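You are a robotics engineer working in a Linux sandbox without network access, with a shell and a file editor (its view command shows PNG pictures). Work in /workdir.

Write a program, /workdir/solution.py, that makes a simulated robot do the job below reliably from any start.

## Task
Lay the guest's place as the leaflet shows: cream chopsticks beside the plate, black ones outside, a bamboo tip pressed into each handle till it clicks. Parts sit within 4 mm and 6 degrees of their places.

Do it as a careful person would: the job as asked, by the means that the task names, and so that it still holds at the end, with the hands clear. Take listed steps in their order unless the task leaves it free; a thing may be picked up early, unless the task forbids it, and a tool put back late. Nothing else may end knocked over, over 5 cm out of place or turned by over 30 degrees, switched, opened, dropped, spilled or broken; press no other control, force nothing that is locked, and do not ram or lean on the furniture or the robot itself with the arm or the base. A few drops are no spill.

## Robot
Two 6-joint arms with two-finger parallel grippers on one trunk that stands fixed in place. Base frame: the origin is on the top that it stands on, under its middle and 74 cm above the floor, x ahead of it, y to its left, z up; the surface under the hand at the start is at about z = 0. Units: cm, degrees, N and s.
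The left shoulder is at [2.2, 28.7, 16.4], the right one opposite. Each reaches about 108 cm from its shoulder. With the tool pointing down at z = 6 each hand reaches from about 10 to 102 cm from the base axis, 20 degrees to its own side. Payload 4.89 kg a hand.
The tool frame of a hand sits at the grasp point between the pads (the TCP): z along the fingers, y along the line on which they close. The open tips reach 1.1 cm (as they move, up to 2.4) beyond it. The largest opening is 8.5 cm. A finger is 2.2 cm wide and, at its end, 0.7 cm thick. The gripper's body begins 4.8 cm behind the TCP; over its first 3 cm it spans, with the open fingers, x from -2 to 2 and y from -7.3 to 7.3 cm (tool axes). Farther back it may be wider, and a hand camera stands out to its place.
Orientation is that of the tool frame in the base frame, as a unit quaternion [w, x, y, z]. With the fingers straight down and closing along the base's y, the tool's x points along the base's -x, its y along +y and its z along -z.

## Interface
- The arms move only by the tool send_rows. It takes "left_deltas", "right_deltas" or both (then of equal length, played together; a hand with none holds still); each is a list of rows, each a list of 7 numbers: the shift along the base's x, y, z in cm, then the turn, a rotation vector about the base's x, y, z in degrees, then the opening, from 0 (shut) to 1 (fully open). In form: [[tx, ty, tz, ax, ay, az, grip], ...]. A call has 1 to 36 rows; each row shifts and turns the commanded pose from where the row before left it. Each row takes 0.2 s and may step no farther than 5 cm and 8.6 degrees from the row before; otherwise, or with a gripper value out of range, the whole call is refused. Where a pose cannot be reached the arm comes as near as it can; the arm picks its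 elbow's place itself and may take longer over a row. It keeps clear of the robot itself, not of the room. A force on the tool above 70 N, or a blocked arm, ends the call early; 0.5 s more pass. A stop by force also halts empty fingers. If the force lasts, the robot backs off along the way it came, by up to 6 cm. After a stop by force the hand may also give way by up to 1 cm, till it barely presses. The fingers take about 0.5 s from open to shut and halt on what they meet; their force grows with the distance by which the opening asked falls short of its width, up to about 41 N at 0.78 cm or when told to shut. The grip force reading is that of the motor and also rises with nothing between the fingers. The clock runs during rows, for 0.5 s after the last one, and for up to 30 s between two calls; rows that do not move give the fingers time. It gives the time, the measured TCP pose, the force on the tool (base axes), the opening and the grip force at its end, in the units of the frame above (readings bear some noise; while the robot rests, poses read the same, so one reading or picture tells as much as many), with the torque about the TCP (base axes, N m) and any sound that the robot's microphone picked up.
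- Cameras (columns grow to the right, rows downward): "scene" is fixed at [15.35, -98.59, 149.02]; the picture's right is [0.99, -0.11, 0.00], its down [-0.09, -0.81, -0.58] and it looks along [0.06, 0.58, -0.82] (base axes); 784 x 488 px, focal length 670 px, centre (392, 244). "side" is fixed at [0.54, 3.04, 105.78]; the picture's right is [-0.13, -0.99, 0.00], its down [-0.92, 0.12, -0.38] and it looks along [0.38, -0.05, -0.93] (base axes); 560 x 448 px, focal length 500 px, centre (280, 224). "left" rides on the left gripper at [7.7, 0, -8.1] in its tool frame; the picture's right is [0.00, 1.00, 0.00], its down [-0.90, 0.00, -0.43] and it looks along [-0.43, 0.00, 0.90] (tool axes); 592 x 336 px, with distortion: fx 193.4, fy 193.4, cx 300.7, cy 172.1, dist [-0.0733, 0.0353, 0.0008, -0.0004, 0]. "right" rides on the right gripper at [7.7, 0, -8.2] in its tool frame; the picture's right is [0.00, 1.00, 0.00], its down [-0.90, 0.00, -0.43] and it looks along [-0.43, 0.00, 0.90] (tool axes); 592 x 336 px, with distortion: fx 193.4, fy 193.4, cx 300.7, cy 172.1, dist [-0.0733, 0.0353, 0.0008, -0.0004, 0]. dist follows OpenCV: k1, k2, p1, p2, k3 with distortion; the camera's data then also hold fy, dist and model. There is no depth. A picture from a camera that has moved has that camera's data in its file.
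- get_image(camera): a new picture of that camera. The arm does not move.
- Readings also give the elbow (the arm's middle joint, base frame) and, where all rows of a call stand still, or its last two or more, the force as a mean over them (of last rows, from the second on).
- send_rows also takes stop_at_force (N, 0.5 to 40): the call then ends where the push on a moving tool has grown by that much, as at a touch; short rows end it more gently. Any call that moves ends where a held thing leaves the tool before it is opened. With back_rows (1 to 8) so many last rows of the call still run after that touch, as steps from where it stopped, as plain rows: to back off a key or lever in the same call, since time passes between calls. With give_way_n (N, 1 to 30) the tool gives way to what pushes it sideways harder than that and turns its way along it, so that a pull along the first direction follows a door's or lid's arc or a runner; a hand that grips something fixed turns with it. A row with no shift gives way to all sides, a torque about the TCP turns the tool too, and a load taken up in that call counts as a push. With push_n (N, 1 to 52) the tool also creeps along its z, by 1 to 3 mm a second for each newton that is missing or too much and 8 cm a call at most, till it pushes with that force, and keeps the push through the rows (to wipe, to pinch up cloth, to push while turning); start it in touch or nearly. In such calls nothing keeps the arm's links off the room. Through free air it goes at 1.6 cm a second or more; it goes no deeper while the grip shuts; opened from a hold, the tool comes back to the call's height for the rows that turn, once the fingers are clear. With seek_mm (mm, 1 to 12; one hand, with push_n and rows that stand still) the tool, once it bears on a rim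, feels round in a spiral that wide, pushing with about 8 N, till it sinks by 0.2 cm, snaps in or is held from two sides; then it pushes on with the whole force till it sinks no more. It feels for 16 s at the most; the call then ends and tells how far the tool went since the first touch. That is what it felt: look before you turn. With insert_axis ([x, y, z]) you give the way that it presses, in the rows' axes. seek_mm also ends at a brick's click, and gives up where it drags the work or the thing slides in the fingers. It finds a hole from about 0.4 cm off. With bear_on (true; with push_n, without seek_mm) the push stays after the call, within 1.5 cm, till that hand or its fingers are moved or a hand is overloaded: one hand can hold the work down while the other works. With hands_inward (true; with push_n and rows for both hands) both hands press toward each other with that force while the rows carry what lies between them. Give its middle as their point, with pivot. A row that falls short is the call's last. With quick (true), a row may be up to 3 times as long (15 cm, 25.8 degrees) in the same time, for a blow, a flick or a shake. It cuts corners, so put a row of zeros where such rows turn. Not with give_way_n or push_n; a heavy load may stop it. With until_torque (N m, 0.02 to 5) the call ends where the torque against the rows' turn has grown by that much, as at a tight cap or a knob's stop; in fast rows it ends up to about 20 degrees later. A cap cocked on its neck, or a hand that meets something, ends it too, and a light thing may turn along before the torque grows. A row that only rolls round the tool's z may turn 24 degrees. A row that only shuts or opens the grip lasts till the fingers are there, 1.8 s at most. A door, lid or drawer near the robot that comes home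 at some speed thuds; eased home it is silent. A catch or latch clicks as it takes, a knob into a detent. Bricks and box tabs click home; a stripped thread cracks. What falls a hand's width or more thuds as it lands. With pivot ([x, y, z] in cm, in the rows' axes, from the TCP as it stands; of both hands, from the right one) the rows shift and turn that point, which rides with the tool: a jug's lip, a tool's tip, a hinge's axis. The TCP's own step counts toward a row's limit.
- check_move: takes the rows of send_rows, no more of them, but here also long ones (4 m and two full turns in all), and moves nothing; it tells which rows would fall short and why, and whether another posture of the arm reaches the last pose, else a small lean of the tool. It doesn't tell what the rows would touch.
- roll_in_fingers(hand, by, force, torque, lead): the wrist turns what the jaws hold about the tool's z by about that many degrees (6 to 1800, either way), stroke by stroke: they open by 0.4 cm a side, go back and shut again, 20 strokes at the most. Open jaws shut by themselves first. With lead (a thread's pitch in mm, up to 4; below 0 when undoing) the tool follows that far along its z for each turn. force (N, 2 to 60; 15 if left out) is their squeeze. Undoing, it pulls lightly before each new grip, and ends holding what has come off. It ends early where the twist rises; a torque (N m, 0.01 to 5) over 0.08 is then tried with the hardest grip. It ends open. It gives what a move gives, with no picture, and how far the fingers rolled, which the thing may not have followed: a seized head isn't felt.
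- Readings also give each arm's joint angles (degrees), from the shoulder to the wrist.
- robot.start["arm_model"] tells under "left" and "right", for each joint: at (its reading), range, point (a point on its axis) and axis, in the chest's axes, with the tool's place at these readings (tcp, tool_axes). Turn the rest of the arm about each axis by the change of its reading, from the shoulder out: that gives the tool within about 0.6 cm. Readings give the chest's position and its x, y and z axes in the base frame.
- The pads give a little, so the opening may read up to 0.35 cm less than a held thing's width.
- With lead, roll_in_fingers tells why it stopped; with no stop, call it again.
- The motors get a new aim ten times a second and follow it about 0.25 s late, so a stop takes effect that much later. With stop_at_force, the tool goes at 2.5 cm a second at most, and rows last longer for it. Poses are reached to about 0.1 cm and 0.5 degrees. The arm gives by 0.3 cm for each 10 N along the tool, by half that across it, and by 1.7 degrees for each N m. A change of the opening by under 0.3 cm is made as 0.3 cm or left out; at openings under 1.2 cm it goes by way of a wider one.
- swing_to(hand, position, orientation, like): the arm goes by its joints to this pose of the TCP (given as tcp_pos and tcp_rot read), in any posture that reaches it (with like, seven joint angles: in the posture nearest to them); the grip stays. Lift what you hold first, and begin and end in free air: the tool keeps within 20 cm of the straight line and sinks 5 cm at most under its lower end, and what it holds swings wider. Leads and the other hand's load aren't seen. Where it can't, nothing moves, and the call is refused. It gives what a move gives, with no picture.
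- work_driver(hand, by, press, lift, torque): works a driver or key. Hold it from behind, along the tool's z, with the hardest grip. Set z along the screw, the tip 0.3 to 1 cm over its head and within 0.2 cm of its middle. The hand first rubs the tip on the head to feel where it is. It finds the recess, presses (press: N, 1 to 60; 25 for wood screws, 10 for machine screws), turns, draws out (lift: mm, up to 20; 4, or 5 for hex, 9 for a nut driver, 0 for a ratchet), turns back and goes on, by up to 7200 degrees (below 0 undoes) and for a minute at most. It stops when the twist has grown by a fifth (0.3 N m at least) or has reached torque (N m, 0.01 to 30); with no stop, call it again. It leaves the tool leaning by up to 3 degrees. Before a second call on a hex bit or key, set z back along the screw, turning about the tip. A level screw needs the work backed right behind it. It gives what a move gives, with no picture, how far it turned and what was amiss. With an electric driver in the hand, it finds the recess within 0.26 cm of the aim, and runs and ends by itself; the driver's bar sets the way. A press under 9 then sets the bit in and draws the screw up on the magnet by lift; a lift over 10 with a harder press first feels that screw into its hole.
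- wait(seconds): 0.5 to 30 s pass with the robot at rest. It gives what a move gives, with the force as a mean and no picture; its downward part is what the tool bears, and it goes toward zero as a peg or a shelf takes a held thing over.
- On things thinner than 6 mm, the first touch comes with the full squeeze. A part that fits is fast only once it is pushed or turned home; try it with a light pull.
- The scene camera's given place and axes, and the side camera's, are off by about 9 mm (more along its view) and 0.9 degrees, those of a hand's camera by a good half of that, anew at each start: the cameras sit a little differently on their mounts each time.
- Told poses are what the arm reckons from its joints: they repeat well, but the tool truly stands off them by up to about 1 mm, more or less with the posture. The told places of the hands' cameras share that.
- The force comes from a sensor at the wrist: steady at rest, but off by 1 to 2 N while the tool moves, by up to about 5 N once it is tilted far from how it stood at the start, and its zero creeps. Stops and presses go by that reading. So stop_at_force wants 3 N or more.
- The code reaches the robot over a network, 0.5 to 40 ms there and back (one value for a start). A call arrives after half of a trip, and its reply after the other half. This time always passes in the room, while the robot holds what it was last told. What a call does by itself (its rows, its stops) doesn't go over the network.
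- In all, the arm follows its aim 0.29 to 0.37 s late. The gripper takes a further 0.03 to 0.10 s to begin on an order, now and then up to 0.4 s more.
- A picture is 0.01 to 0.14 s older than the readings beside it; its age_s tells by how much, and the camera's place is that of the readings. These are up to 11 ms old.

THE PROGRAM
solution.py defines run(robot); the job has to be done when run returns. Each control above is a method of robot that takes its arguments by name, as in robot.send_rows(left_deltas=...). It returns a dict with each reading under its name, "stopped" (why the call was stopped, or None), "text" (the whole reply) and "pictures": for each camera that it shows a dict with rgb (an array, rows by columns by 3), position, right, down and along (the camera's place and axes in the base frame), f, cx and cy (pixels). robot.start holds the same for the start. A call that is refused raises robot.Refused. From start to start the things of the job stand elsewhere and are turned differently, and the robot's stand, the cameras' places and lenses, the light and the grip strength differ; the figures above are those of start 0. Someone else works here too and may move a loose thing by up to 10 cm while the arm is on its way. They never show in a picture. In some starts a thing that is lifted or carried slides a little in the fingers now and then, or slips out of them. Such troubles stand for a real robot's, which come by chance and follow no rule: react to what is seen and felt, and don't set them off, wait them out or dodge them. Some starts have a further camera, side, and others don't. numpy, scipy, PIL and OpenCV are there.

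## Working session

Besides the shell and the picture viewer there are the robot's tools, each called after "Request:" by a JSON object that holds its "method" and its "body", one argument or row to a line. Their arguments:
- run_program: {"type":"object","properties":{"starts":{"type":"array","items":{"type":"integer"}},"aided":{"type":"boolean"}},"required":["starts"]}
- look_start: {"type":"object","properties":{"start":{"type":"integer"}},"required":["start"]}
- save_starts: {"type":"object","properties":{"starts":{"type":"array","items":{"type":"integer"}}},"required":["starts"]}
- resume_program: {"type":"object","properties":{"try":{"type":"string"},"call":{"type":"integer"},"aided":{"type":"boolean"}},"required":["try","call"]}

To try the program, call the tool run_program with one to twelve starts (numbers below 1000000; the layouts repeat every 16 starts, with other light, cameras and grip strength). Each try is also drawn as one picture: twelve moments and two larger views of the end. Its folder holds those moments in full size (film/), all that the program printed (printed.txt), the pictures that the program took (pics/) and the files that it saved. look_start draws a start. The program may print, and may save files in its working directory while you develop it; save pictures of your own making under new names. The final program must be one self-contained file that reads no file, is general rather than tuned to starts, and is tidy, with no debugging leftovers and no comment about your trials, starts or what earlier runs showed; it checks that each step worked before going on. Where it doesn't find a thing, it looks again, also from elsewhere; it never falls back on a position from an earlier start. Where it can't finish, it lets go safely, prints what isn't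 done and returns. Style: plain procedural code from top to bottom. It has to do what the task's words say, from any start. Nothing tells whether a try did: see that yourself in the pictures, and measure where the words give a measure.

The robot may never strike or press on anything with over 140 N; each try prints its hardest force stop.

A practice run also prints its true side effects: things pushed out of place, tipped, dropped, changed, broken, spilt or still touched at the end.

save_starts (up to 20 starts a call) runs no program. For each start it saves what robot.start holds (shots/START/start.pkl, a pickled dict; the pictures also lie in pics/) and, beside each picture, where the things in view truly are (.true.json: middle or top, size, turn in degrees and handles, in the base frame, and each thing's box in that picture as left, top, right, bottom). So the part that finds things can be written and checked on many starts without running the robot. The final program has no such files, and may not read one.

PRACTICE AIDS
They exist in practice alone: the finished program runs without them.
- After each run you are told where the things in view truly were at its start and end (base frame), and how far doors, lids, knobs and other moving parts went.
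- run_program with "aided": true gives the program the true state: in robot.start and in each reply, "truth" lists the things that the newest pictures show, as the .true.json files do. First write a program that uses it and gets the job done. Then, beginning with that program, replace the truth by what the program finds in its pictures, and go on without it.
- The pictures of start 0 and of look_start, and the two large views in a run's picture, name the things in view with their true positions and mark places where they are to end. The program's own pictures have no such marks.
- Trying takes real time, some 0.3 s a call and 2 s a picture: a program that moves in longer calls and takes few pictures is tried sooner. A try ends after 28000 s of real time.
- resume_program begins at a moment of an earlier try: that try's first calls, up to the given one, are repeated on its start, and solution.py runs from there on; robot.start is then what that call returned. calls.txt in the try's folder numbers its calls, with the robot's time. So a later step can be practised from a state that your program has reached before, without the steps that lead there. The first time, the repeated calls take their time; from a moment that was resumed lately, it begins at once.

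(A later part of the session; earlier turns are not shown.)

```bash
cd /workdir/dev; cat p6_survey.py; cat p4_search.py
```

```text
# ---------------------------------------------------------------- looking the table over

def sight(views, kind, place, slack):
    """The place of a part that should be about there."""
    place = fit_thing(views, kind, place, slack)
    if max(clarity(view, kind, place) for view in views) < 0.5:
        raise Setback(f"no {kind} part is where one was expected")
    return place


def sight_board(job, view):
    board, _, count = fit_board([view], job.board, job.mount[view.hand], job.covered, FREE_BOARD)
    if count < 25 or np.hypot(*(board - job.board)[:2]) > 1.0:
        raise Setback("the board has moved")
    job.board = board


def error(job, part, place):
    """How far a part at this place is from where it belongs; a turn counts by how far it shifts the ends."""
    goal = target(job, part.goal)
    turn = wrap(place[3] - goal[3], 180 if part.kind == "rest" else 360)
    return max(np.hypot(*(place - goal)[:2]), abs(np.radians(turn)) * SHAPES[part.kind][0] / 2)


def inspect(job, hand, part, tolerance):
    """Looks down on a part that has been laid. True if it is in its place; a second view settles any doubt."""
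    yaws = job.board[3] + part.goal[3] + np.arange(0, 360, 90 if part.kind in RIMS else 180)
    yaws, views = sorted(yaws, key=lambda yaw: heading(yaw) @ (part.place - job.board)[:3]), []
    for behind, turns in ((2, yaws), (4, yaws[1:] + yaws[:1])):
        views.append(look_from(job, hand, [camera_pose(part.place[:3] + 21 * UP - behind * heading(yaw), yaw, tilt)
                                           for yaw in turns for tilt in (15, 0)]))
        sight_board(job, views[-1])
        for view in views[:-1]:
            fit_board([view], job.board, job.mount[hand], job.covered, FREE_CAMERA)
        part.place = sight(views, part.kind, part.place, (2.5, 1.0, 0, 5, 0))
        for tip in whole(part)[1:]:
            tip.place = displaced(part.place, SEATED)
        if error(job, part, part.place) < tolerance:
            return True
    return False


def find_board(job, hand):
    """Finds the board from high up. Its gold lines tell which side is the guest's; once parts cover them, it is
    taken not to have turned about."""
    yaws = job.board[3] + np.arange(-44, 45, 2) if job.covered else np.arange(-180, 180, 2)
    for x, y, yaw in ((30, 0, 0), (28, 10, -30), (28, -10, 30)):
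        view = look_from(job, hand, [camera_pose([x, y, 46], yaw, tilt) for tilt in (8, 0)])
        board, mount = search_board(view, job.covered, yaws), job.mount[hand]
        board, _, count = fit_board([view], board, mount, job.covered, FREE_BOARD if mount.any() else FREE_BOTH, (5, 3, 1.5))
        if count > 0.35 * len(gold_lines(job.covered)[0]):
            job.board = board
            return view
    raise Setback("the board is not to be seen")


def calibrate(job, hand):
    """Turns and shifts the hand above the board, which shows just how the camera sits on it."""
    views = [look_from(job, hand, [np.r_[job.board[0], job.board[1] + out * SIDE[hand], 15, yaw * SIDE[hand], 0, 0]])
             for out, yaw in ((0, -90), (-11, 0), (11, 0), (0, 90))]
    board, mount, count = fit_board(views, job.board, np.zeros(6), (), FREE_BOTH, (12, 8, 5, 3, 1.5))
    if count < 350:
        raise Setback(f"the {hand} camera does not see the board's lines")
    job.board, job.mount[hand], job.grey[hand] = board, mount, table_grey(views, board)


def note_fixtures(job, view):
    """What the hands must keep off: the leaning leaflet, the wall on the left, and the camera pole with its clamp."""
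    leaflet = displaced(find_leaflet(view, job.board), slope=63)
    job.fixtures = [(displaced(leaflet, 14.8), (15, 28, 0.1, 0)), (np.array([30, job.board[1] + 106, 0, 0, 0]), (100, 50, 100, 0)),
                    (ORIGIN, (8.5, 5.5, 12.5, 0)), (ORIGIN, (0, 0, 100, 3))]
    job.table = to_thing(np.r_[leaflet[:4], 0], GROUND)[..., 0] < -0.5


def settled(job, part, place):
    """The place, at the exact height and slope of the part's tray or of its place on the board if it is near those."""
    goal = target(job, part.goal)
    for height, slope in ([(goal[2], goal[4])] if error(job, part, place) < 1.0 else []) + [(STORED[part.kind], 0.0)]:
        if abs(place[2] - height) < (0.55 if part.kind in STICKS else 0.25) and abs(place[4] - slope) < 4.5:
            return np.r_[place[:2], height, place[3], slope]
    return place


def find_parts(job, views):
    """Looks for each part that is still to lay where it was last seen, and for the others all over the table."""
    loose = [part for part in job.parts if not (part.done or part.clicked)]
    for part in loose:
        if part.place is not None:
            score, place = confirmed(views, part.kind, part.place)
            part.place = settled(job, part, place) if score > SURE[part.kind] else None
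    for kind in ("plate", "cup", "rest", *STICKS):
        for part in job.parts:
            if part.clicked:
                part.place = None if part.mate.place is None else displaced(part.mate.place, SEATED)
        missing = [part for part in loose if part.kind == kind and part.place is None]
        taken = [outside(part.kind, part.place, GROUND)[0] > 0.6 for part in job.parts
                 if part.kind in (kind, "plate", "cup") and part.place is not None]
        taken += [outside("rest", target(job, job.parts[0].goal), GROUND)[0] > 1.0] if kind == "tip" else []
        places = find_things(views, kind, len(missing), np.all([job.table, *taken], 0)) if missing else []
        for part, place in zip(missing, sorted(places, key=lambda place: np.hypot(*(place - job.board)[:2]))):
            part.place = settled(job, part, place)


def sweep(job, hand, vantages):
    """Views from those of the places that the hand can get to."""
    park(job, other(hand))
    set_jaws(job, hand, JAWS)
    if not job.mount[hand].any():
        calibrate(job, hand)
    views = []
    for ahead, out, height, yaw in vantages:
        point = np.array([job.board[0] + ahead, job.board[1] + out * SIDE[hand], height])
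        with suppress(Setback):
            views.append(look_from(job, hand, [camera_pose(point, yaw * SIDE[hand] + turn, 8) for turn in (0, 180)]))
    return views


def survey(job):
    """Finds the board, checks the parts that have been laid, and finds the others, from further places if need be."""
    park(job, "right")
    set_jaws(job, "left", JAWS)
    if not job.mount["left"].any():
        find_board(job, "left")
        calibrate(job, "left")
    overview = find_board(job, "left")
    if not job.fixtures:
        note_fixtures(job, overview)
    for part in job.parts:
        if part.kind == "tip":
            part.done = part.clicked and part.mate.done
        elif part.done:
            part.done, part.place = False, target(job, part.goal)
            with suppress(Setback):
                part.done = inspect(job, "left", part, TOLERANCE)
    if all(part.done for part in job.parts):
        return
    views = sweep(job, "left", SWEEPS[0])
    for hand, vantages in zip(("right", "left", "right", "left", "right"), (SWEEPS[0], SWEEPS[1], SWEEPS[1], SWEEPS[2], SWEEPS[2])):
        views += sweep(job, hand, vantages)
        find_parts(job, views)
        if all(part.place is not None for part in job.parts):
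            return
    raise Setback("not found: " + ", ".join(part.name for part in job.parts if part.place is None))


# ---------------------------------------------------------------- searching

def likeness_at(view, kind, points):
    return sample(layers(view, kind), project(view, points))[..., 0] / 255 * in_sight(view, points)


def outside(kind, place, points):
    """How far the points lie outside the thing's footprint, and whether they lie beyond one of its ends."""
    length, width, _, radius = SHAPES[kind]
    along, across = np.abs(np.moveaxis(to_thing(place, points), -1, 0)[:2])
    return np.hypot(np.maximum(along - length, 0), np.maximum(across - width, 0)) - radius, along > length


def search(view, kind, count, free):
    """Rough places, the likeliest first, where a thing of the kind may lie on the free ground."""
    length, width, top, radius = SHAPES[kind]
    ground = likeness_at(view, kind, GROUND + (STORED[kind] + top) * UP).astype(np.float32)
    span = CELL * np.arange(-(cells := int((np.hypot(length, width) + radius + 1) / CELL)), cells + 1)
    patch = np.stack(np.meshgrid(span, span, [0.0], indexing="ij"), -1)[:, :, 0]
    best, yaws = np.zeros(ground.shape), np.zeros(ground.shape)
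    for yaw in range(0, 180, 4) if length else (0,):
        gap, beyond = outside(kind, displaced(ORIGIN, yaw=yaw), patch)
        body, band = gap <= 0, ((gap > 0.1) & (gap < 0.7)) * (1 + beyond * length / (width + 1))
        score = cv2.filter2D(ground, -1, (body / body.sum() - band / band.sum()).astype(np.float32))
        yaws[score > best] = yaw
        best = np.maximum(best, score)
    best *= free & in_sight(view, GROUND)
    places = []
    while len(places) < count and best.max() > 0.12:
        cell = np.unravel_index(best.argmax(), best.shape)
        places.append(np.r_[GROUND[cell][:2], STORED[kind], yaws[cell], 0.0])
        best[outside(kind, places[-1], GROUND)[0] < 1.2] = 0
    return places


def showing(views, kind, place):
    """The three nearest views that have the whole of a thin thing in sight, or most of another."""
    share = 0.93 if kind in STICKS else 0.7
    whole = [view for view in views if in_sight(view, to_base(place, outline(kind, to_thing(place, view.at))[0])).mean() > share]
    return sorted(whole, key=lambda view: np.linalg.norm(view.at - place[:3]))[:3]


def ferrule(views, kind, place):
    """How much yellower a handle looks where the place has its ferrule than just behind that."""
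    patches = np.array([to_base(place, [(FERRULE + middle + x, y, 0.3) for x in np.linspace(-0.4, 0.4, 5) for y in np.linspace(-0.2, 0.2, 7)])
                        for middle in (-0.9, 0.7)])
    colours = [sample(layers(view, kind), project(view, patches)) + 8 for view in views if in_sight(view, patches).all()]
    return max((np.diff(np.log(colour[..., 2] / colour[..., 3]).mean(1))[0] for colour in colours), default=0.0)


def taper(view, place):
    """By how many pixels a tip narrows more towards its point than the place would have it."""
    edges = edges_in(view, "tip", place)
    offsets, trust = trace_edges(view, edges, 2.0)
    thick, thin = (trust * (np.abs(edges.along - middle) < 1.3) for middle in (-1.7, 2.6))
    return offsets @ thick / (thick.sum() + 1) - offsets @ thin / (thin.sum() + 1)


def facing(views, kind, place):
    """Above zero if a handle or a tip points the way that the place has it, below zero if it lies the other way round."""
    ways = (place, turned_about(place))
    if kind == "tip":
        return sum(taper(view, ways[0]) - taper(view, ways[1]) for view in showing(views, kind, place))
    return ferrule(views, kind, ways[0]) - ferrule(views, kind, ways[1])


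def doubt(views, kind, place):
    """What speaks against a long thing being there: a handle that has no ferrule, or another that runs on past its ends."""
    length, _, height, _ = SHAPES[kind]
    if kind in HANDLES:
        return 3 * max(0.4 - ferrule(views, kind, place), 0)
    beyond = np.array([to_base(place, [(end * (length + x), 0, height) for x in np.linspace(0.4, 2.0, 9)]) for end in (-1, 1)])
    return np.mean([likeness_at(view, kind, beyond).mean(1).max() for view in showing(views, kind, place)] or [1]) if length else 0.0


def confirmed(views, kind, place):
    """Fits a thing at any height near the place, to two or more views. Gives how surely it is there, and where."""
    near = showing(views, kind, place)
    if len(near) < 2:
        return 0.0, place
    place = fit_thing(near, kind, place, (1.5, 1.2, 1.8, 4, 8 * (kind in STICKS)))
    if kind in STICKS and facing(views, kind, place) < 0:
        place = fit_thing(near, kind, turned_about(place), (1.0, 0.5, 0.8, 2, 4))
    return np.mean(sorted(clarity(view, kind, place) for view in near)[-2:]) - doubt(views, kind, place), place


def find_things(views, kind, count, free):
    """The places of up to that many things of the kind on the free ground."""
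    rough, found = [], []
    for view in views:
        for place in search(view, kind, count + 4, free):
            if showing([view], kind, place):
                for start in (place, turned_about(place)) if kind in STICKS else (place,):
                    fit = match([view], kind, start, np.array([1.5, 0.6, 0, 4, 0]), 0.3)
                    rough.append((clarity(view, kind, fit) - doubt(views, kind, fit), fit))
    for score, place in sorted(rough, key=lambda entry: -entry[0])[:12 * count]:
        if score > 0.35 and all(outside(kind, known, place[None, :3])[0][0] > 1.0 for _, known in found):
            score, place = confirmed(views, kind, place)
            on_ground = free.flat[np.linalg.norm(GROUND - place[:3], axis=2).argmin()] and 0 < place[2] < STORED[kind] + 1.5
            if score > SURE[kind] and on_ground and all(outside(kind, known, place[None, :3])[0][0] > 0.3 for _, known in found):
                found.append((score, place))
    return [place for _, place in sorted(found, key=lambda entry: -entry[0])[:count]]


def search_board(view, covered, yaws):
    """The rough place at which the board's gold lines best match the fine lines on red in the picture."""
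    gold = view.rgb[..., 1] - view.rgb[..., 2]
    ridges = np.clip(cv2.GaussianBlur(gold, (0, 0), 0.8) - cv2.GaussianBlur(gold, (0, 0), 2.5), 0, 4)
    ridges *= ndimage.maximum_filter(layers(view, "board")[..., 0], 7) / 255
    ground = sample(ridges, project(view, GROUND + BOARD_TOP * UP)) * in_sight(view, GROUND + BOARD_TOP * UP)
    ground = cv2.GaussianBlur(ground, (0, 0), 1.5)
    matches = []
    for yaw in yaws:
        template = np.zeros((181, 181), np.float32)
        template[tuple(np.round(to_base(displaced(ORIGIN, yaw=yaw), gold_lines(covered)[0])[:, :2].T / CELL).astype(int) + 90)] = 1
        score = cv2.filter2D(ground, -1, template / template.sum(), borderType=cv2.BORDER_CONSTANT)
        matches.append((score.max(), *GROUND[np.unravel_index(score.argmax(), score.shape)][:2], BOARD_TOP, yaw, 0.0))
    return np.array(max(matches)[1:])


def table_grey(views, board):
    """The colour of the table round the board."""
    ring = to_base(board, [(u, v, -BOARD_TOP) for u in range(-20, 21) for v in range(-17, 18) if abs(u) > 18 or abs(v) > 15])
    return np.median(np.vstack([sample(view.rgb, project(view, ring))[in_sight(view, ring)] for view in views]), 0)


def find_leaflet(view, board):
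    """The leaflet's foot: the long edge behind the board at which the grey table turns to white paper."""
    line = np.outer(np.arange(-19, 19.1, 0.5), [0, 1, 0])
    feet = [np.array([x, board[1], 0, yaw, 0]) for x in np.arange(board[0] + 15, 70, CELL) for yaw in range(-8, 9)]
    near, far = (likeness_at(view, "cream", np.array([to_base(foot, line + [step, 0, 0]) for foot in feet])) for step in (-0.6, 0.6))
    return feet[np.median(far - near, 1).argmax()]
```

```bash
cd /workdir/dev; cat dbg.py; echo ------; cat inj.py; echo ------; cat sim.py; echo -----; cat ed.py; cat sumlog.sh
```

```text
# ======== debugging wrappers (development only)
import pickle, sys, time, traceback, builtins
np.set_printoptions(precision=2, suppress=True, linewidth=220)
_LOG = open('log.txt', 'w', buffering=1)
def log(*a): builtins.print(*a, file=_LOG)
def print(*a): log('!!', *a); builtins.print(*a)
def kind_of(name):
    for k, n in (('cream', 'cream'), ('black', 'black'), ('tip', 'bamboo'), ('rest', 'k rest'), ('plate', 'plate'), ('cup', 'cup'), ('board', 'board')):
        if n in name: return k
def tplace(t):
    k = kind_of(t['name']); c = list(t['centre'])
    if k in ('cream', 'black', 'tip'): return np.array(c + [t['yaw'] + 90, 90 - t['tilt']], float)
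    if k == 'board': c[2] = 1.0
    return np.array(c + [t['yaw'], t['tilt']], float)
class Stop(Exception): pass
class Spy:
    def __init__(s, robot): s.r = robot; s.last = {}; s.n = {}
    def __getattr__(s, name):
        f = getattr(s.r, name)
        if name not in ('get_image', 'send_rows', 'check_move', 'wait'): return f
        def g(**k):
            s.n[name] = s.n.get(name, 0) + 1
            s.last[name] = r = f(**k); return r
        return g
_look, _send, _run, _reachable, _sight, _go, _inspect, _survey, _feel = look, send, run, reachable, sight, go, inspect, survey, feel
ROUNDS = 5; _N = [0]; _JOB = [None]; STOP_AFTER_SURVEY = False
def _stack(n=4):
    f = sys._getframe(2); names = []
    while f and len(names) < n:
        if not f.f_code.co_name.startswith(('<', '_', 'wrapped')) and f.f_code.co_name not in ('run', 'look_from', 'work', 'paths') and f.f_code.co_name not in names: names.append(f.f_code.co_name)
        f = f.f_back
    return names
def look(job, hand):
    _JOB[0] = job
    v = _look(job, hand)
    v.truth = job.robot.last['get_image'].get('truth') or []
    if _N[0] == 0: log('get_image keys', list(job.robot.last['get_image']))
    d = {a: b for a, b in vars(v).items() if a != 'layers'}
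    d['rgb'] = v.rgb.astype(np.uint8); d['aim'] = job.aim[hand]; d['by'] = _stack(3)
    d['board'] = job.board; d['mount'] = dict(job.mount); d['t'] = job.reply.get('t'); d['covered'] = set(job.covered)
    d['parts'] = [(p.name, p.kind, p.place) for p in job.parts]; d['pose'] = measured_pose(job, hand)
    d['load'] = {h: l and (l.part.name, l.part.kind, riding(l.part.place, l.pose, measured_pose(job, h))) for h, l in job.load.items()}
    pickle.dump(d, open(f'v{_N[0]:03d}.pkl', 'wb')); log(f'  [v{_N[0]:03d} {hand} {" ".join(d["by"])} call {sum(job.robot.n.values())}]'); _N[0] += 1
    return v
def _terr(truth, kind, place):
    ts = [tplace(t) for t in truth if kind_of(t['name']) == kind]
    if not ts: return None
    t = min(ts, key=lambda t: np.linalg.norm(t[:3] - place[:3]))
    if kind in RIMS: return np.r_[place[:3] - t[:3], t[4]]
    return np.r_[to_thing(t, place[:3]), wrap(place[3] - t[3], 180 if kind == 'rest' else 360), place[4] - t[4]]
def sight(views, kind, place, slack):
    try: f = _sight(views, kind, place, slack)
    except Setback:
        log('     sight FAILED', kind, 'exp-truth', _terr(views[0].truth, kind, place)); raise
    log('     sight', kind, 'moved', np.r_[to_thing(place, f[:3]), f[3:] - place[3:]], 'err', _terr(views[0].truth, kind, f), 'clar', np.array([clarity(v, kind, f) for v in views]))
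    return f
def inspect(job, hand, part, tolerance):
    e = _inspect(job, hand, part, tolerance); truth = job.robot.last['get_image'].get('truth') or []
    b = [tplace(t) for t in truth if kind_of(t['name']) == 'board']
    log('     inspect', part.name, e, to_thing(job.board, part.place[:3])[:2] - part.goal[:2], 'board err', (job.board - b[0])[[0, 1]] if b else None)
    return e
def survey(job):
    t = time.process_time(); log('== survey t', job.reply['t']); truth = {}
    n0 = _N[0]
    try: _survey(job)
    except Setback as e:
        if not STOP_AFTER_SURVEY: raise
        print(e)
    finally:
        for k in range(n0, _N[0]):
            for x in pickle.load(open(f'v{k:03d}.pkl', 'rb'))['truth']: truth[x['name'], tuple(x['centre'])] = x
        log('   board', job.board, 'mount', job.mount, 'cpu', round(time.process_time() - t), 'leaf', job.fixtures and job.fixtures[0][0])
        for p in job.parts: log('   stock', p.name, p.place, p.done, None if p.place is None else _terr(list(truth.values()), p.kind, p.place))
    if STOP_AFTER_SURVEY: raise Stop
def send(job, hand, rows, **o):
    s = _send(job, hand, rows, **o)
    extra = [l for l in job.reply['text'].split('\n') if not l.startswith(('t:', 'left_', 'right_', 'chest', 'left joints', 'right joints', 'truth'))]
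    if extra: log('  >>', job.reply['t'], hand, ' '.join(_stack()[1:]), ':', ' | '.join(extra).replace("the force on the tool changed by as much as was asked; the commanded pose now lies on the row's line, as far along as the tool got", 'touch')[:300], reading(job, hand, 'ft_force'), reading(job, hand, 'width'))
    return s
def go(job, hand, *poses, **o):
    try: _go(job, hand, *poses, **o)
    finally:
        miss = measured_pose(job, hand) - unwound(hand, poses[-1])
        if np.abs(miss[:3]).max() > 0.06 or np.abs(miss[3:]).max() > 0.4: log('     miss', hand, _stack(2), miss)
def feel(job, hand, shift, force, **o):
    a = job.aim[hand]; r = _feel(job, hand, shift, force, **o); d = (job.aim[hand] - a)[:3]; n = np.linalg.norm(shift) + 1e-9
    log('     feel', hand, _stack(1), 'asked %.2f went %.2f' % (n, d @ shift / n), 'aside', d - shift * (d @ shift) / n / n, r, reading(job, hand, 'ft_force'))
    return r
def reachable(job, **paths):
    r = _reachable(job, **paths)
    if not r: log('   unreach', _stack(2), {h: np.round(p[-1]) for h, p in paths.items()}, job.robot.last['check_move']['text'].replace('\n', ' ')[:110])
    return r
def _traced(name):
    f = globals()[name]
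    def wrapped(job, part, *a):
        if name in ('lay', 'join'): log('==', name, part.name, part.place, 't', job.reply['t'])
        r = f(job, part, *a)
        if name.startswith('plan'): log('   plan', r)
        return r
    globals()[name] = wrapped
for _name in ('lay', 'join', 'plan_carry', 'plan_joining'): _traced(_name)
def _verdict(job):
    truth = job.robot.get_image(camera='scene').get('truth') or []
    for k in range(_N[0] - 1, -1, -1):
        have = {}
        for t in truth: have[t['name']] = have.get(t['name'], 0) + 1
        older = pickle.load(open(f'v{k:03d}.pkl', 'rb'))['truth']
        truth += [t for t in older if t['name'] not in have]
    b = [tplace(t) for t in truth if kind_of(t['name']) == 'board']
    if not b: return
    b = np.r_[b[0][:3], job.board[3], 0]; out = []
    for p in job.parts:
        ts = [to_thing(b, tplace(t)[:3]) - p.goal[:3] for t in truth if kind_of(t['name']) == p.kind]
        out.append(min((np.linalg.norm(t) for t in ts), default=99)); log('final', p.name, min(ts, key=np.linalg.norm) if ts else None)
    print('errors', np.array(out))
def run(robot):
    spy = Spy(robot); t = time.time()
    try: _run(spy)
    except Stop: pass
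    except Exception: print(traceback.format_exc()[-600:])
    if not STOP_AFTER_SURVEY: _verdict(_JOB[0])
    print('calls', spy.n, 'real', round(time.time() - t), 'cpu', round(time.process_time()))
------

# ---- injected slips (development only)
ROUNDS = 10
_go2, _take2, _DROPS, _RNG = go, take, {}, [None]
_run2 = run
def go(job, hand, *poses, **o):
    load = job.load[hand]
    if load and load.part.name in _DROPS and o.get('step') == 2.0 and 'let_go' not in _stack(6):
        frac = _DROPS.pop(load.part.name)
        ps = [unwound(hand, p) for p in poses]
        rows = rows_through(job.aim[hand], ps, 0.0, 2.0, 5.0); k = min(int(frac * len(rows)), len(rows) - 1)
        for j in range(k, min(k + 2, len(rows))): rows[j][6] = min(1.0, (GRIPPED[load.part.kind] + 1.0) / JAWS)
        log('== DROP', load.part.name, frac, 'row', k, len(rows))
        for j in range(0, len(rows), 36): send(job, hand, rows[j:j + 36])
        job.aim[hand] = measured_pose(job, hand)
        log('   width', reading(job, hand, 'width'))
        return
    return _go2(job, hand, *poses, **o)
def run(robot):
    rng = np.random.default_rng(int(robot.start['pictures']['scene']['rgb'][::7, ::7].astype(int).sum()))
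    names = [p.name for p in list_parts()]
    for group in (names[:1] + names[9:], names[1:5], names[5:9]):
        _DROPS[str(rng.choice(group))] = round(float(rng.uniform(0.05, 0.9)), 2)
    print('drops', _DROPS)
    _run2(robot)
_grasps, _SKIP = grasps, [0]
def grasps(kind):
    g = _grasps(kind)
    return g[_SKIP[0]:] + g[:_SKIP[0]] if kind == 'rest' and not _JOB[0].parts[0].setbacks else g
_run3 = run
def run(robot):
    _SKIP[0] = (4, 8, 10)[int(robot.start['pictures']['scene']['rgb'][::5, ::5].astype(int).sum()) % 3]
    _run3(robot)
------
"""planner-only dry run over the layouts"""
from dv import *
import dv, kin, traceback, multiprocessing as mp
G=vars(dv); L=pickle.load(open('layouts.pkl','rb'))
def arm(h,p): return kin.ik(h,p[:3],tool_axes(p))
def ok(job,h,p,others):
    r=arm(h,p)
    if r is None or kin.selfgap(r[1])[0]<0.3: return False
    return others is None or kin.gap(r[1],others[1])[0]>0.5
def reachable(job,**paths):
    at=dict(job.aim)
    for h,path in paths.items():
        o=arm(other(h),at[other(h)])
        for p in path:
            p=unwound(h,p)
            for k in (0.25,0.5,0.75,1):
                if not ok(job,h,at[h]+(p-at[h])*k,o): return False
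            at[h]=p
    return True
def go(job,h,*poses,**o):
    if not reachable(job,**{h:poses}): job.notes.append(f'go? {h} {sys._getframe(1).f_code.co_name} {poses[-1].round()}')
    job.aim[h]=unwound(h,poses[-1]); job.moves+=1
def feel(job,h,shift,force,step=0.1):
    if sys._getframe(1).f_code.co_name=='set_down': shift=shift+0.7*UP
    job.aim[h]=moved(job.aim[h],shift*(0.6 if sys._getframe(1).f_code.co_name in('enter','press_home') and force<30 else 1)); job.heard_click=True; return False
def set_jaws(job,h,w): job.grip[h]=w/JAWS
def reading(job,h,n):
    if n=='width': return GRIPPED[job.load[h].part.kind] if job.load[h] else job.grip[h]*JAWS
    return np.zeros(3)
G.update(reachable=reachable,go=go,feel=feel,set_jaws=set_jaws,reading=reading,measured_pose=lambda job,h:job.aim[h].copy(),
  look=lambda job,h:SimpleNamespace(hand=h),sight=lambda v,k,p,s:p.copy(),sight_board=lambda *a:None,fit_board=lambda *a:None,clarity=lambda *a:1,facing=lambda *a:1)
def new_job(n,rng=None):
    T=L[n if n<16 else (1,7,14,2,6,10)[n%6]]; job=SimpleNamespace(reply={'text':''},parts=list_parts(),covered=set(),aim={'left':np.array([38.,14,35,0,0,0]),'right':np.array([38.,-30,35,0,0,0])},grip=dict.fromkeys(HANDS,1.0),load=dict.fromkeys(HANDS),mount=dict.fromkeys(HANDS),notes=[],moves=0,cleared=set())
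    job.board=[tplace(t) for t in T if kind_of(t['name'])=='board'][0]
    if n>=16:
        rng=np.random.default_rng(n); job.board[0]=rng.uniform(29.5,33); job.board[1]+=rng.uniform(-1,1); job.board[3]=(n*37)%360-180
    lf=[t for t in T if 'leaflet' in t['name']][0]; yaw=lf['yaw']+90
    foot=np.r_[(np.array(lf['centre'])-FOOT*heading(yaw))[:2],0,yaw,0]; foot[:3]+=heading(yaw+90)*(job.board[1]-foot[1])
    G['find_leaflet']=lambda v,b:foot; note_fixtures(job,None)
    for k in SHAPES:
        ps=sorted((tplace(t) for t in T if kind_of(t['name'])==k),key=lambda p:np.hypot(*(p-job.board)[:2]))
        for part,p in zip([q for q in job.parts if q.kind==k],ps): part.place=np.r_[p[:4],0]
    return job
FOOT=9.4
def one(n):
    job=new_job(n); out=[]
    for name in ('plan_carry','plan_joining'):
        f=PL[name]
        def w(job,part,*a,f=f):
            GR=tip_grasps(part) if part.kind=='tip' else 0; R=r=f(job,part,*a); s=''
            if part.kind=='tip': s='' if r[0] is part.mate.goal else '*%.0f'%(r[0][3]+job.board[3]); r=r[1:]
            out.append(f'{part.kind[0]}{r[0][0].upper()}{[np.allclose(g,r[1]) for g in (GR if part.kind=='tip' else grasps(part.kind))].index(True)}'+(f'/{r[-1][4]:.0f}' if np.ndim(r[2]) else '')+s); return R
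        G[name]=w
    try:
        for part in job.parts:
            (G['join'] if part.kind=='tip' else G['lay'])(job,part); part.done=True
        let_go(job); park(job,'right'); set_jaws(job,'left',JAWS)
        for part in job.parts:
            if part.kind!='tip': inspect(job,'left',part,1)
        for h in HANDS: park(job,h)
    except Setback as e: out.append(f'FAIL {part.name}: {e} '+' '.join(f.name for f in traceback.extract_tb(e.__traceback__)))
    return f'{n} h{wrap(job.board[3]+90):.0f}: '+' '.join(out)+' '+str(job.notes[:3])
PL={k:G[k] for k in ('plan_carry','plan_joining')}
if __name__=='__main__':
    with mp.Pool(2) as p:
        for r in p.imap(one,[int(a) for a in sys.argv[1:]] or range(16)): print(r)
-----
def sub(f,a,b,n=1):
    s=open(f).read(); assert s.count(a)>=1,(f,a); open(f,'w').write(s.replace(a,b) if n==0 else s.replace(a,b,n))
def between(f,start,end,new):
    s=open(f).read(); a=s.index(start); b=s.index(end,a) if end else len(s); open(f,'w').write(s[:a]+new+s[b:])
#!/bin/bash
# condensed log of runs
for d in /workdir/runs/$1; do echo "## $(basename $d)"; python3 - $d/log.txt <<'P'
import sys,re
out=''
for l in open(sys.argv[1]):
    if l.startswith('== survey'): out+='\n S%s:'%l.split()[-1]
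    elif l.startswith('=='): w=l.split(); out+=' |'+(w[1][0]+':'+w[2][:5]+(w[4] if w[3]=='handle' else w[3] if w[2]=='tip' else ''))
    elif l.startswith('     inspect'):
        m=re.search(r'(True|False) \[(.*?)\]',l); a=[float(x) for x in m[2].split()]
        if m[1]=='False' or max(map(abs,a))>0.15: out+=' %s(%.2f,%.2f)'%(m[1][0],*a)
    elif l.startswith('!! Setback'): out+=' '+l.strip()
    elif 'sight FAILED' in l: out+=' nosight'
    elif '>>' in l and 'snap' in l: out+=' snap'
    elif '>>' in l and ('seek' in l or 'sank' in l or 'sunk' in l): out+=' seek'
    elif '>>' in l and not l.split(' : ')[1].startswith('stopped in row') : out+=' {%s}'%l.split(' : ')[1][:70].strip()
    elif '>>' in l and 'touch' not in l: out+=' {%s}'%l.split(' : ')[1][:90].strip()
print(out)
P
done
```

```bash
cd /workdir; ls runs | tail -20; tail -40 runs/033_start30/log.txt | cut -c1-220
```

```text
028_start11
028_start12
028_start13
028_start15
028_start5
028_start6
028_start8
028_start9
029_start12
030_start12
031_start12
032_start12
033_start16
033_start17
033_start18
033_start19
033_start21
033_start23
033_start28
033_start30
     feel right ['press_home'] asked 3.00 went 0.00 aside [0. 0. 0.] False [ 0.7 -0.2 -0.1]
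     feel right ['press_home'] asked 1.20 went 1.25 aside [ 0.   -0.01  0.02] False [ 0.4 -0.2  0. ]
  >> 1392.0 right press_home join : right hand out of reach, approached as far as the arm can: row 2 (row 2: the arm would meet the other arm; short by 0.8 cm and 0.0 degrees) [ 0.7 -0.6  0. ] 0.0
     miss right ['go', 'press_home'] [-0.23 -1.09 -3.32 -0.11  0.02  0.  ]
!! Setback: the right hand was held up on its way.
  >> 1393.4 left let_go : stopped in row 5 (left hand): touch [-0.3  0.6  0.4] 0.88
     feel left ['let_go'] asked 1.30 went 0.19 aside [ 0.   -0.01 -0.  ] True [-0.3  0.6  0.4]
     miss left ['go', 'release'] [-0.02  0.05  0.07  0.01  0.58 -0.02]
  >> 1399.5 right let_go : right hand out of reach, approached as far as the arm can: row 4 (row 4: the arm would meet the other arm; short by 1.6 cm and 0.0 degrees) [ 0.4 -0.8 -0.1] 0.0
     miss right ['go', 'let_go'] [-0.28 -1.03 -3.08  0.    0.    0.  ]
!! Setback: the right hand was held up on its way.
  >> 1401.3 right let_go : right hand out of reach, approached as far as the arm can: row 1 (row 1: the arm would meet the other arm; short by 1.7 cm and 0.0 degrees) [ 0.4 -1.1 -0.5] 0.0
     miss right ['go', 'let_go'] [-0.26 -1.13 -3.26  0.    0.    0.  ]
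!! Setback: the right hand was held up on its way.
  >> 1403.2 right let_go : right hand out of reach, approached as far as the arm can: row 1 (row 1: the arm would meet the other arm; short by 1.7 cm and 0.0 degrees) [ 0.2 -0.9 -0.5] 0.0
     miss right ['go', 'let_go'] [-0.27 -1.09 -3.27 -0.    0.    0.  ]
!! Setback: the right hand was held up on its way.
  >> 1405.0 right let_go : right hand out of reach, approached as far as the arm can: row 1 (row 1: the arm would meet the other arm; short by 1.7 cm and 0.0 degrees) [ 0.4 -0.9 -0.3] 0.0
     miss right ['go', 'let_go'] [-0.27 -1.1  -3.27 -0.    0.    0.  ]
!! Setback: the right hand was held up on its way.
  >> 1406.8 right let_go : right hand out of reach, approached as far as the arm can: row 1 (row 1: the arm would meet the other arm; short by 1.7 cm and 0.0 degrees) [ 0.3 -1.3 -0.4] 0.0
     miss right ['go', 'let_go'] [-0.27 -1.1  -3.27 -0.    0.    0.  ]
!! Setback: the right hand was held up on its way.
  >> 1408.7 right let_go : right hand out of reach, approached as far as the arm can: row 1 (row 1: the arm would meet the other arm; short by 1.7 cm and 0.0 degrees) [ 0.4 -1.2 -0.3] 0.0
     miss right ['go', 'let_go'] [-0.27 -1.1  -3.27 -0.    0.    0.  ]
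!! Setback: the right hand was held up on its way.
!! Not done: tip 3, tip 4, cup, plate.
final chopstick rest [ 0.02  0.05 -0.  ]
final cream handle 1 [ 0.07 -0.03 -0.04]
final cream handle 2 [ 0.09 -0.14 -0.04]
final black handle 3 [ 0.12 -0.46 -0.04]
final black handle 4 [ 0.11 -0.17 -0.04]
final tip 1 [ 0.16 -0.04 -0.05]
final tip 2 [ 0.07 -0.16 -0.15]
final tip 3 [ 0.06  0.22 -0.15]
final tip 4 [-2.54  0.22 -0.15]
final cup [34.6  -6.41 -0.5 ]
final plate [43.65 -4.71 -0.5 ]
!! errors [ 0.05  0.09  0.17  0.48  0.2   0.17  0.23  0.27  2.56 35.19 43.91]
!! calls {'send_rows': 484, 'check_move': 254, 'get_image': 176} real 3162 cpu 103
```

```bash
cd /workdir; grep -n "plan\b\|== \|Setback\|out of reach" runs/033_start30/log.txt | cut -c1-260 | sed -n 1,200p | tail -60
```

```text
2:== survey t 3.7
47:== lay chopstick rest [25.5  36.41  1.4  92.18  0.  ] t 73.3
49:   plan ('right', array([0.31, 0.  , 2.21, 0.  , 8.  , 0.  ]), 0)
64:== lay cream handle 1 [ 32.07 -26.02   2.2    0.09   0.  ] t 143.5
66:   plan ('right', array([0.3 , 0.  , 2.11, 0.  , 8.  , 0.  ]), 0)
71:== DROP cream handle 1 0.56 row 21 38
74:!! Setback: the cream handle 1 has slipped.
76:== survey t 172.8
113:== lay cream handle 1 [ 32.6  -10.76   1.22  95.3   -4.83] t 222.4
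114:   plan ('right', array([0.3 , 0.  , 2.11, 0.  , 8.  , 0.  ]), 0)
131:   plan ('right', array([0.3 , 0.  , 2.11, 0.  , 8.  , 0.  ]), 0)
147:   plan ('right', array([0.3 , 0.  , 2.11, 0.  , 8.  , 0.  ]), 0)
164:   plan ('right', array([0.3 , 0.  , 2.11, 0.  , 8.  , 0.  ]), 0)
179:== lay cream handle 2 [ 32.04 -31.01   2.2   -0.     0.  ] t 356.8
180:   plan ('right', array([0.3 , 0.  , 2.11, 0.  , 8.  , 0.  ]), 0)
199:   plan ('right', array([0.3 , 0.  , 2.11, 0.  , 8.  , 0.  ]), 0)
214:== lay black handle 3 [ 32.03 -36.     2.2   -0.07   0.  ] t 421.3
215:   plan ('right', array([0.3 , 0.  , 2.11, 0.  , 8.  , 0.  ]), 0)
231:== lay black handle 4 [ 32.05 -40.95   2.2   -0.2    0.  ] t 463.1
232:   plan ('right', array([0.3 , 0.  , 2.11, 0.  , 8.  , 0.  ]), 0)
249:== join tip 1 [ 47.13 -26.07   2.     0.37   0.  ] t 495.8
250:   plan ((3.7, -2.1999999999999993, 1.04, 90, 4.1), 'right', array([  0.94,   0.5 ,   1.53,  -6.42,  18.98, -19.07]), array([  6.03,   0.43,   1.26,   0.  ,   0.  , -19.07]), array([-2.8 ,  0.  ,  2.11,  0.  , -8.  ,  0.  ]))
256:== DROP tip 1 0.36 row 13 38
267:!! Setback: the tip 1 has slipped.
270:== survey t 549.9
320:== join tip 1 [ 37.11 -16.67   1.26 221.25   2.43] t 616.2
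321:   plan ((3.7, -2.1999999999999993, 1.04, 90, 4.1), 'right', array([0.54, 0.  , 1.83, 0.  , 6.  , 0.  ]), array([6.03, 0.  , 1.33, 0.  , 0.  , 0.  ]), array([-2.8 ,  0.  ,  2.11,  0.  , -8.  ,  0.  ]))
324:!! Setback: the tip 1 lies the other way round.
325:== survey t 632.6
373:== join tip 1 [ 37.09 -16.66   1.3  221.16   2.87] t 694.0
374:   plan ((-7, 0, 0.45, np.float64(-175.8319713211682), 0), 'right', array([2.09, 0.  , 1.83, 0.  , 6.  , 0.  ]), array([6.03, 0.  , 1.33, 0.  , 0.  , 0.  ]), array([-2.8 ,  0.  ,  2.11,  0.  , -8.  ,  0.  ]))
375:   plan ('right', array([0.3 , 0.  , 2.11, 0.  , 8.  , 0.  ]), 0)
457:!! Setback: the tip 1 does not go into its handle.
460:== survey t 902.6
518:== lay cream handle 1 [ 30.06  -8.2    1.31 269.79  -0.21] t 997.9
520:   plan ('right', array([0.3 , 0.  , 2.11, 0.  , 8.  , 0.  ]), 0)
536:== join tip 1 [ 37.18 -16.68   1.29  41.44  -2.3 ] t 1048.2
537:   plan ((-7, 0, 0.45, np.float64(-175.91152217884616), 0), 'right', array([-0.41,  0.  ,  1.83,  0.  ,  6.  ,  0.  ]), array([6.03, 0.  , 1.33, 0.  , 0.  , 0.  ]), array([-2.8 ,  0.  ,  2.11,  0.  , -8.  ,  0.  ]))
538:   plan ('right', array([0.3 , 0.  , 2.11, 0.  , 8.  , 0.  ]), 0)
583:== lay cream handle 1 [ 29.94  -8.3    1.45 -89.9    0.  ] t 1166.1
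584:   plan ('right', array([0.3 , 0.  , 2.11, 0.  , 8.  , 0.  ]), 0)
601:   plan ('right', array([0.3 , 0.  , 2.11, 0.  , 8.  , 0.  ]), 0)
615:== join tip 2 [ 47.14 -31.04   2.    -0.     0.  ] t 1238.5
616:   plan ((6.3, -2.1999999999999993, 1.04, 90, 4.1), 'right', array([ 0.94, -0.5 ,  1.53,  6.42, 18.98, 19.07]), array([ 6.03, -0.43,  1.26,  0.  ,  0.  , 19.07]), array([-2.8 ,  0.  ,  2.11,  0.  , -8.  ,  0.  ]))
654:== join tip 3 [ 47.16 -35.96   2.     0.03   0.  ] t 1323.9
655:   plan ((10.1, -2.1999999999999993, 1.04, 90, 4.1), 'right', array([ 0.94, -0.5 ,  1.53,  6.42, 18.98, 19.07]), array([ 6.03, -0.43,  1.26,  0.  ,  0.  , 19.07]), array([-2.8 ,  0.  ,  2.11,  0.  , -8.  ,  0.  ]))
681:  >> 1392.0 right press_home join : right hand out of reach, approached as far as the arm can: row 2 (row 2: the arm would meet the other arm; short by 0.8 cm and 0.0 degrees) [ 0.7 -0.6  0. ] 0.0
683:!! Setback: the right hand was held up on its way.
687:  >> 1399.5 right let_go : right hand out of reach, approached as far as the arm can: row 4 (row 4: the arm would meet the other arm; short by 1.6 cm and 0.0 degrees) [ 0.4 -0.8 -0.1] 0.0
689:!! Setback: the right hand was held up on its way.
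690:  >> 1401.3 right let_go : right hand out of reach, approached as far as the arm can: row 1 (row 1: the arm would meet the other arm; short by 1.7 cm and 0.0 degrees) [ 0.4 -1.1 -0.5] 0.0
692:!! Setback: the right hand was held up on its way.
693:  >> 1403.2 right let_go : right hand out of reach, approached as far as the arm can: row 1 (row 1: the arm would meet the other arm; short by 1.7 cm and 0.0 degrees) [ 0.2 -0.9 -0.5] 0.0
695:!! Setback: the right hand was held up on its way.
696:  >> 1405.0 right let_go : right hand out of reach, approached as far as the arm can: row 1 (row 1: the arm would meet the other arm; short by 1.7 cm and 0.0 degrees) [ 0.4 -0.9 -0.3] 0.0
698:!! Setback: the right hand was held up on its way.
699:  >> 1406.8 right let_go : right hand out of reach, approached as far as the arm can: row 1 (row 1: the arm would meet the other arm; short by 1.7 cm and 0.0 degrees) [ 0.3 -1.3 -0.4] 0.0
701:!! Setback: the right hand was held up on its way.
702:  >> 1408.7 right let_go : right hand out of reach, approached as far as the arm can: row 1 (row 1: the arm would meet the other arm; short by 1.7 cm and 0.0 degrees) [ 0.4 -1.2 -0.3] 0.0
704:!! Setback: the right hand was held up on its way.
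```

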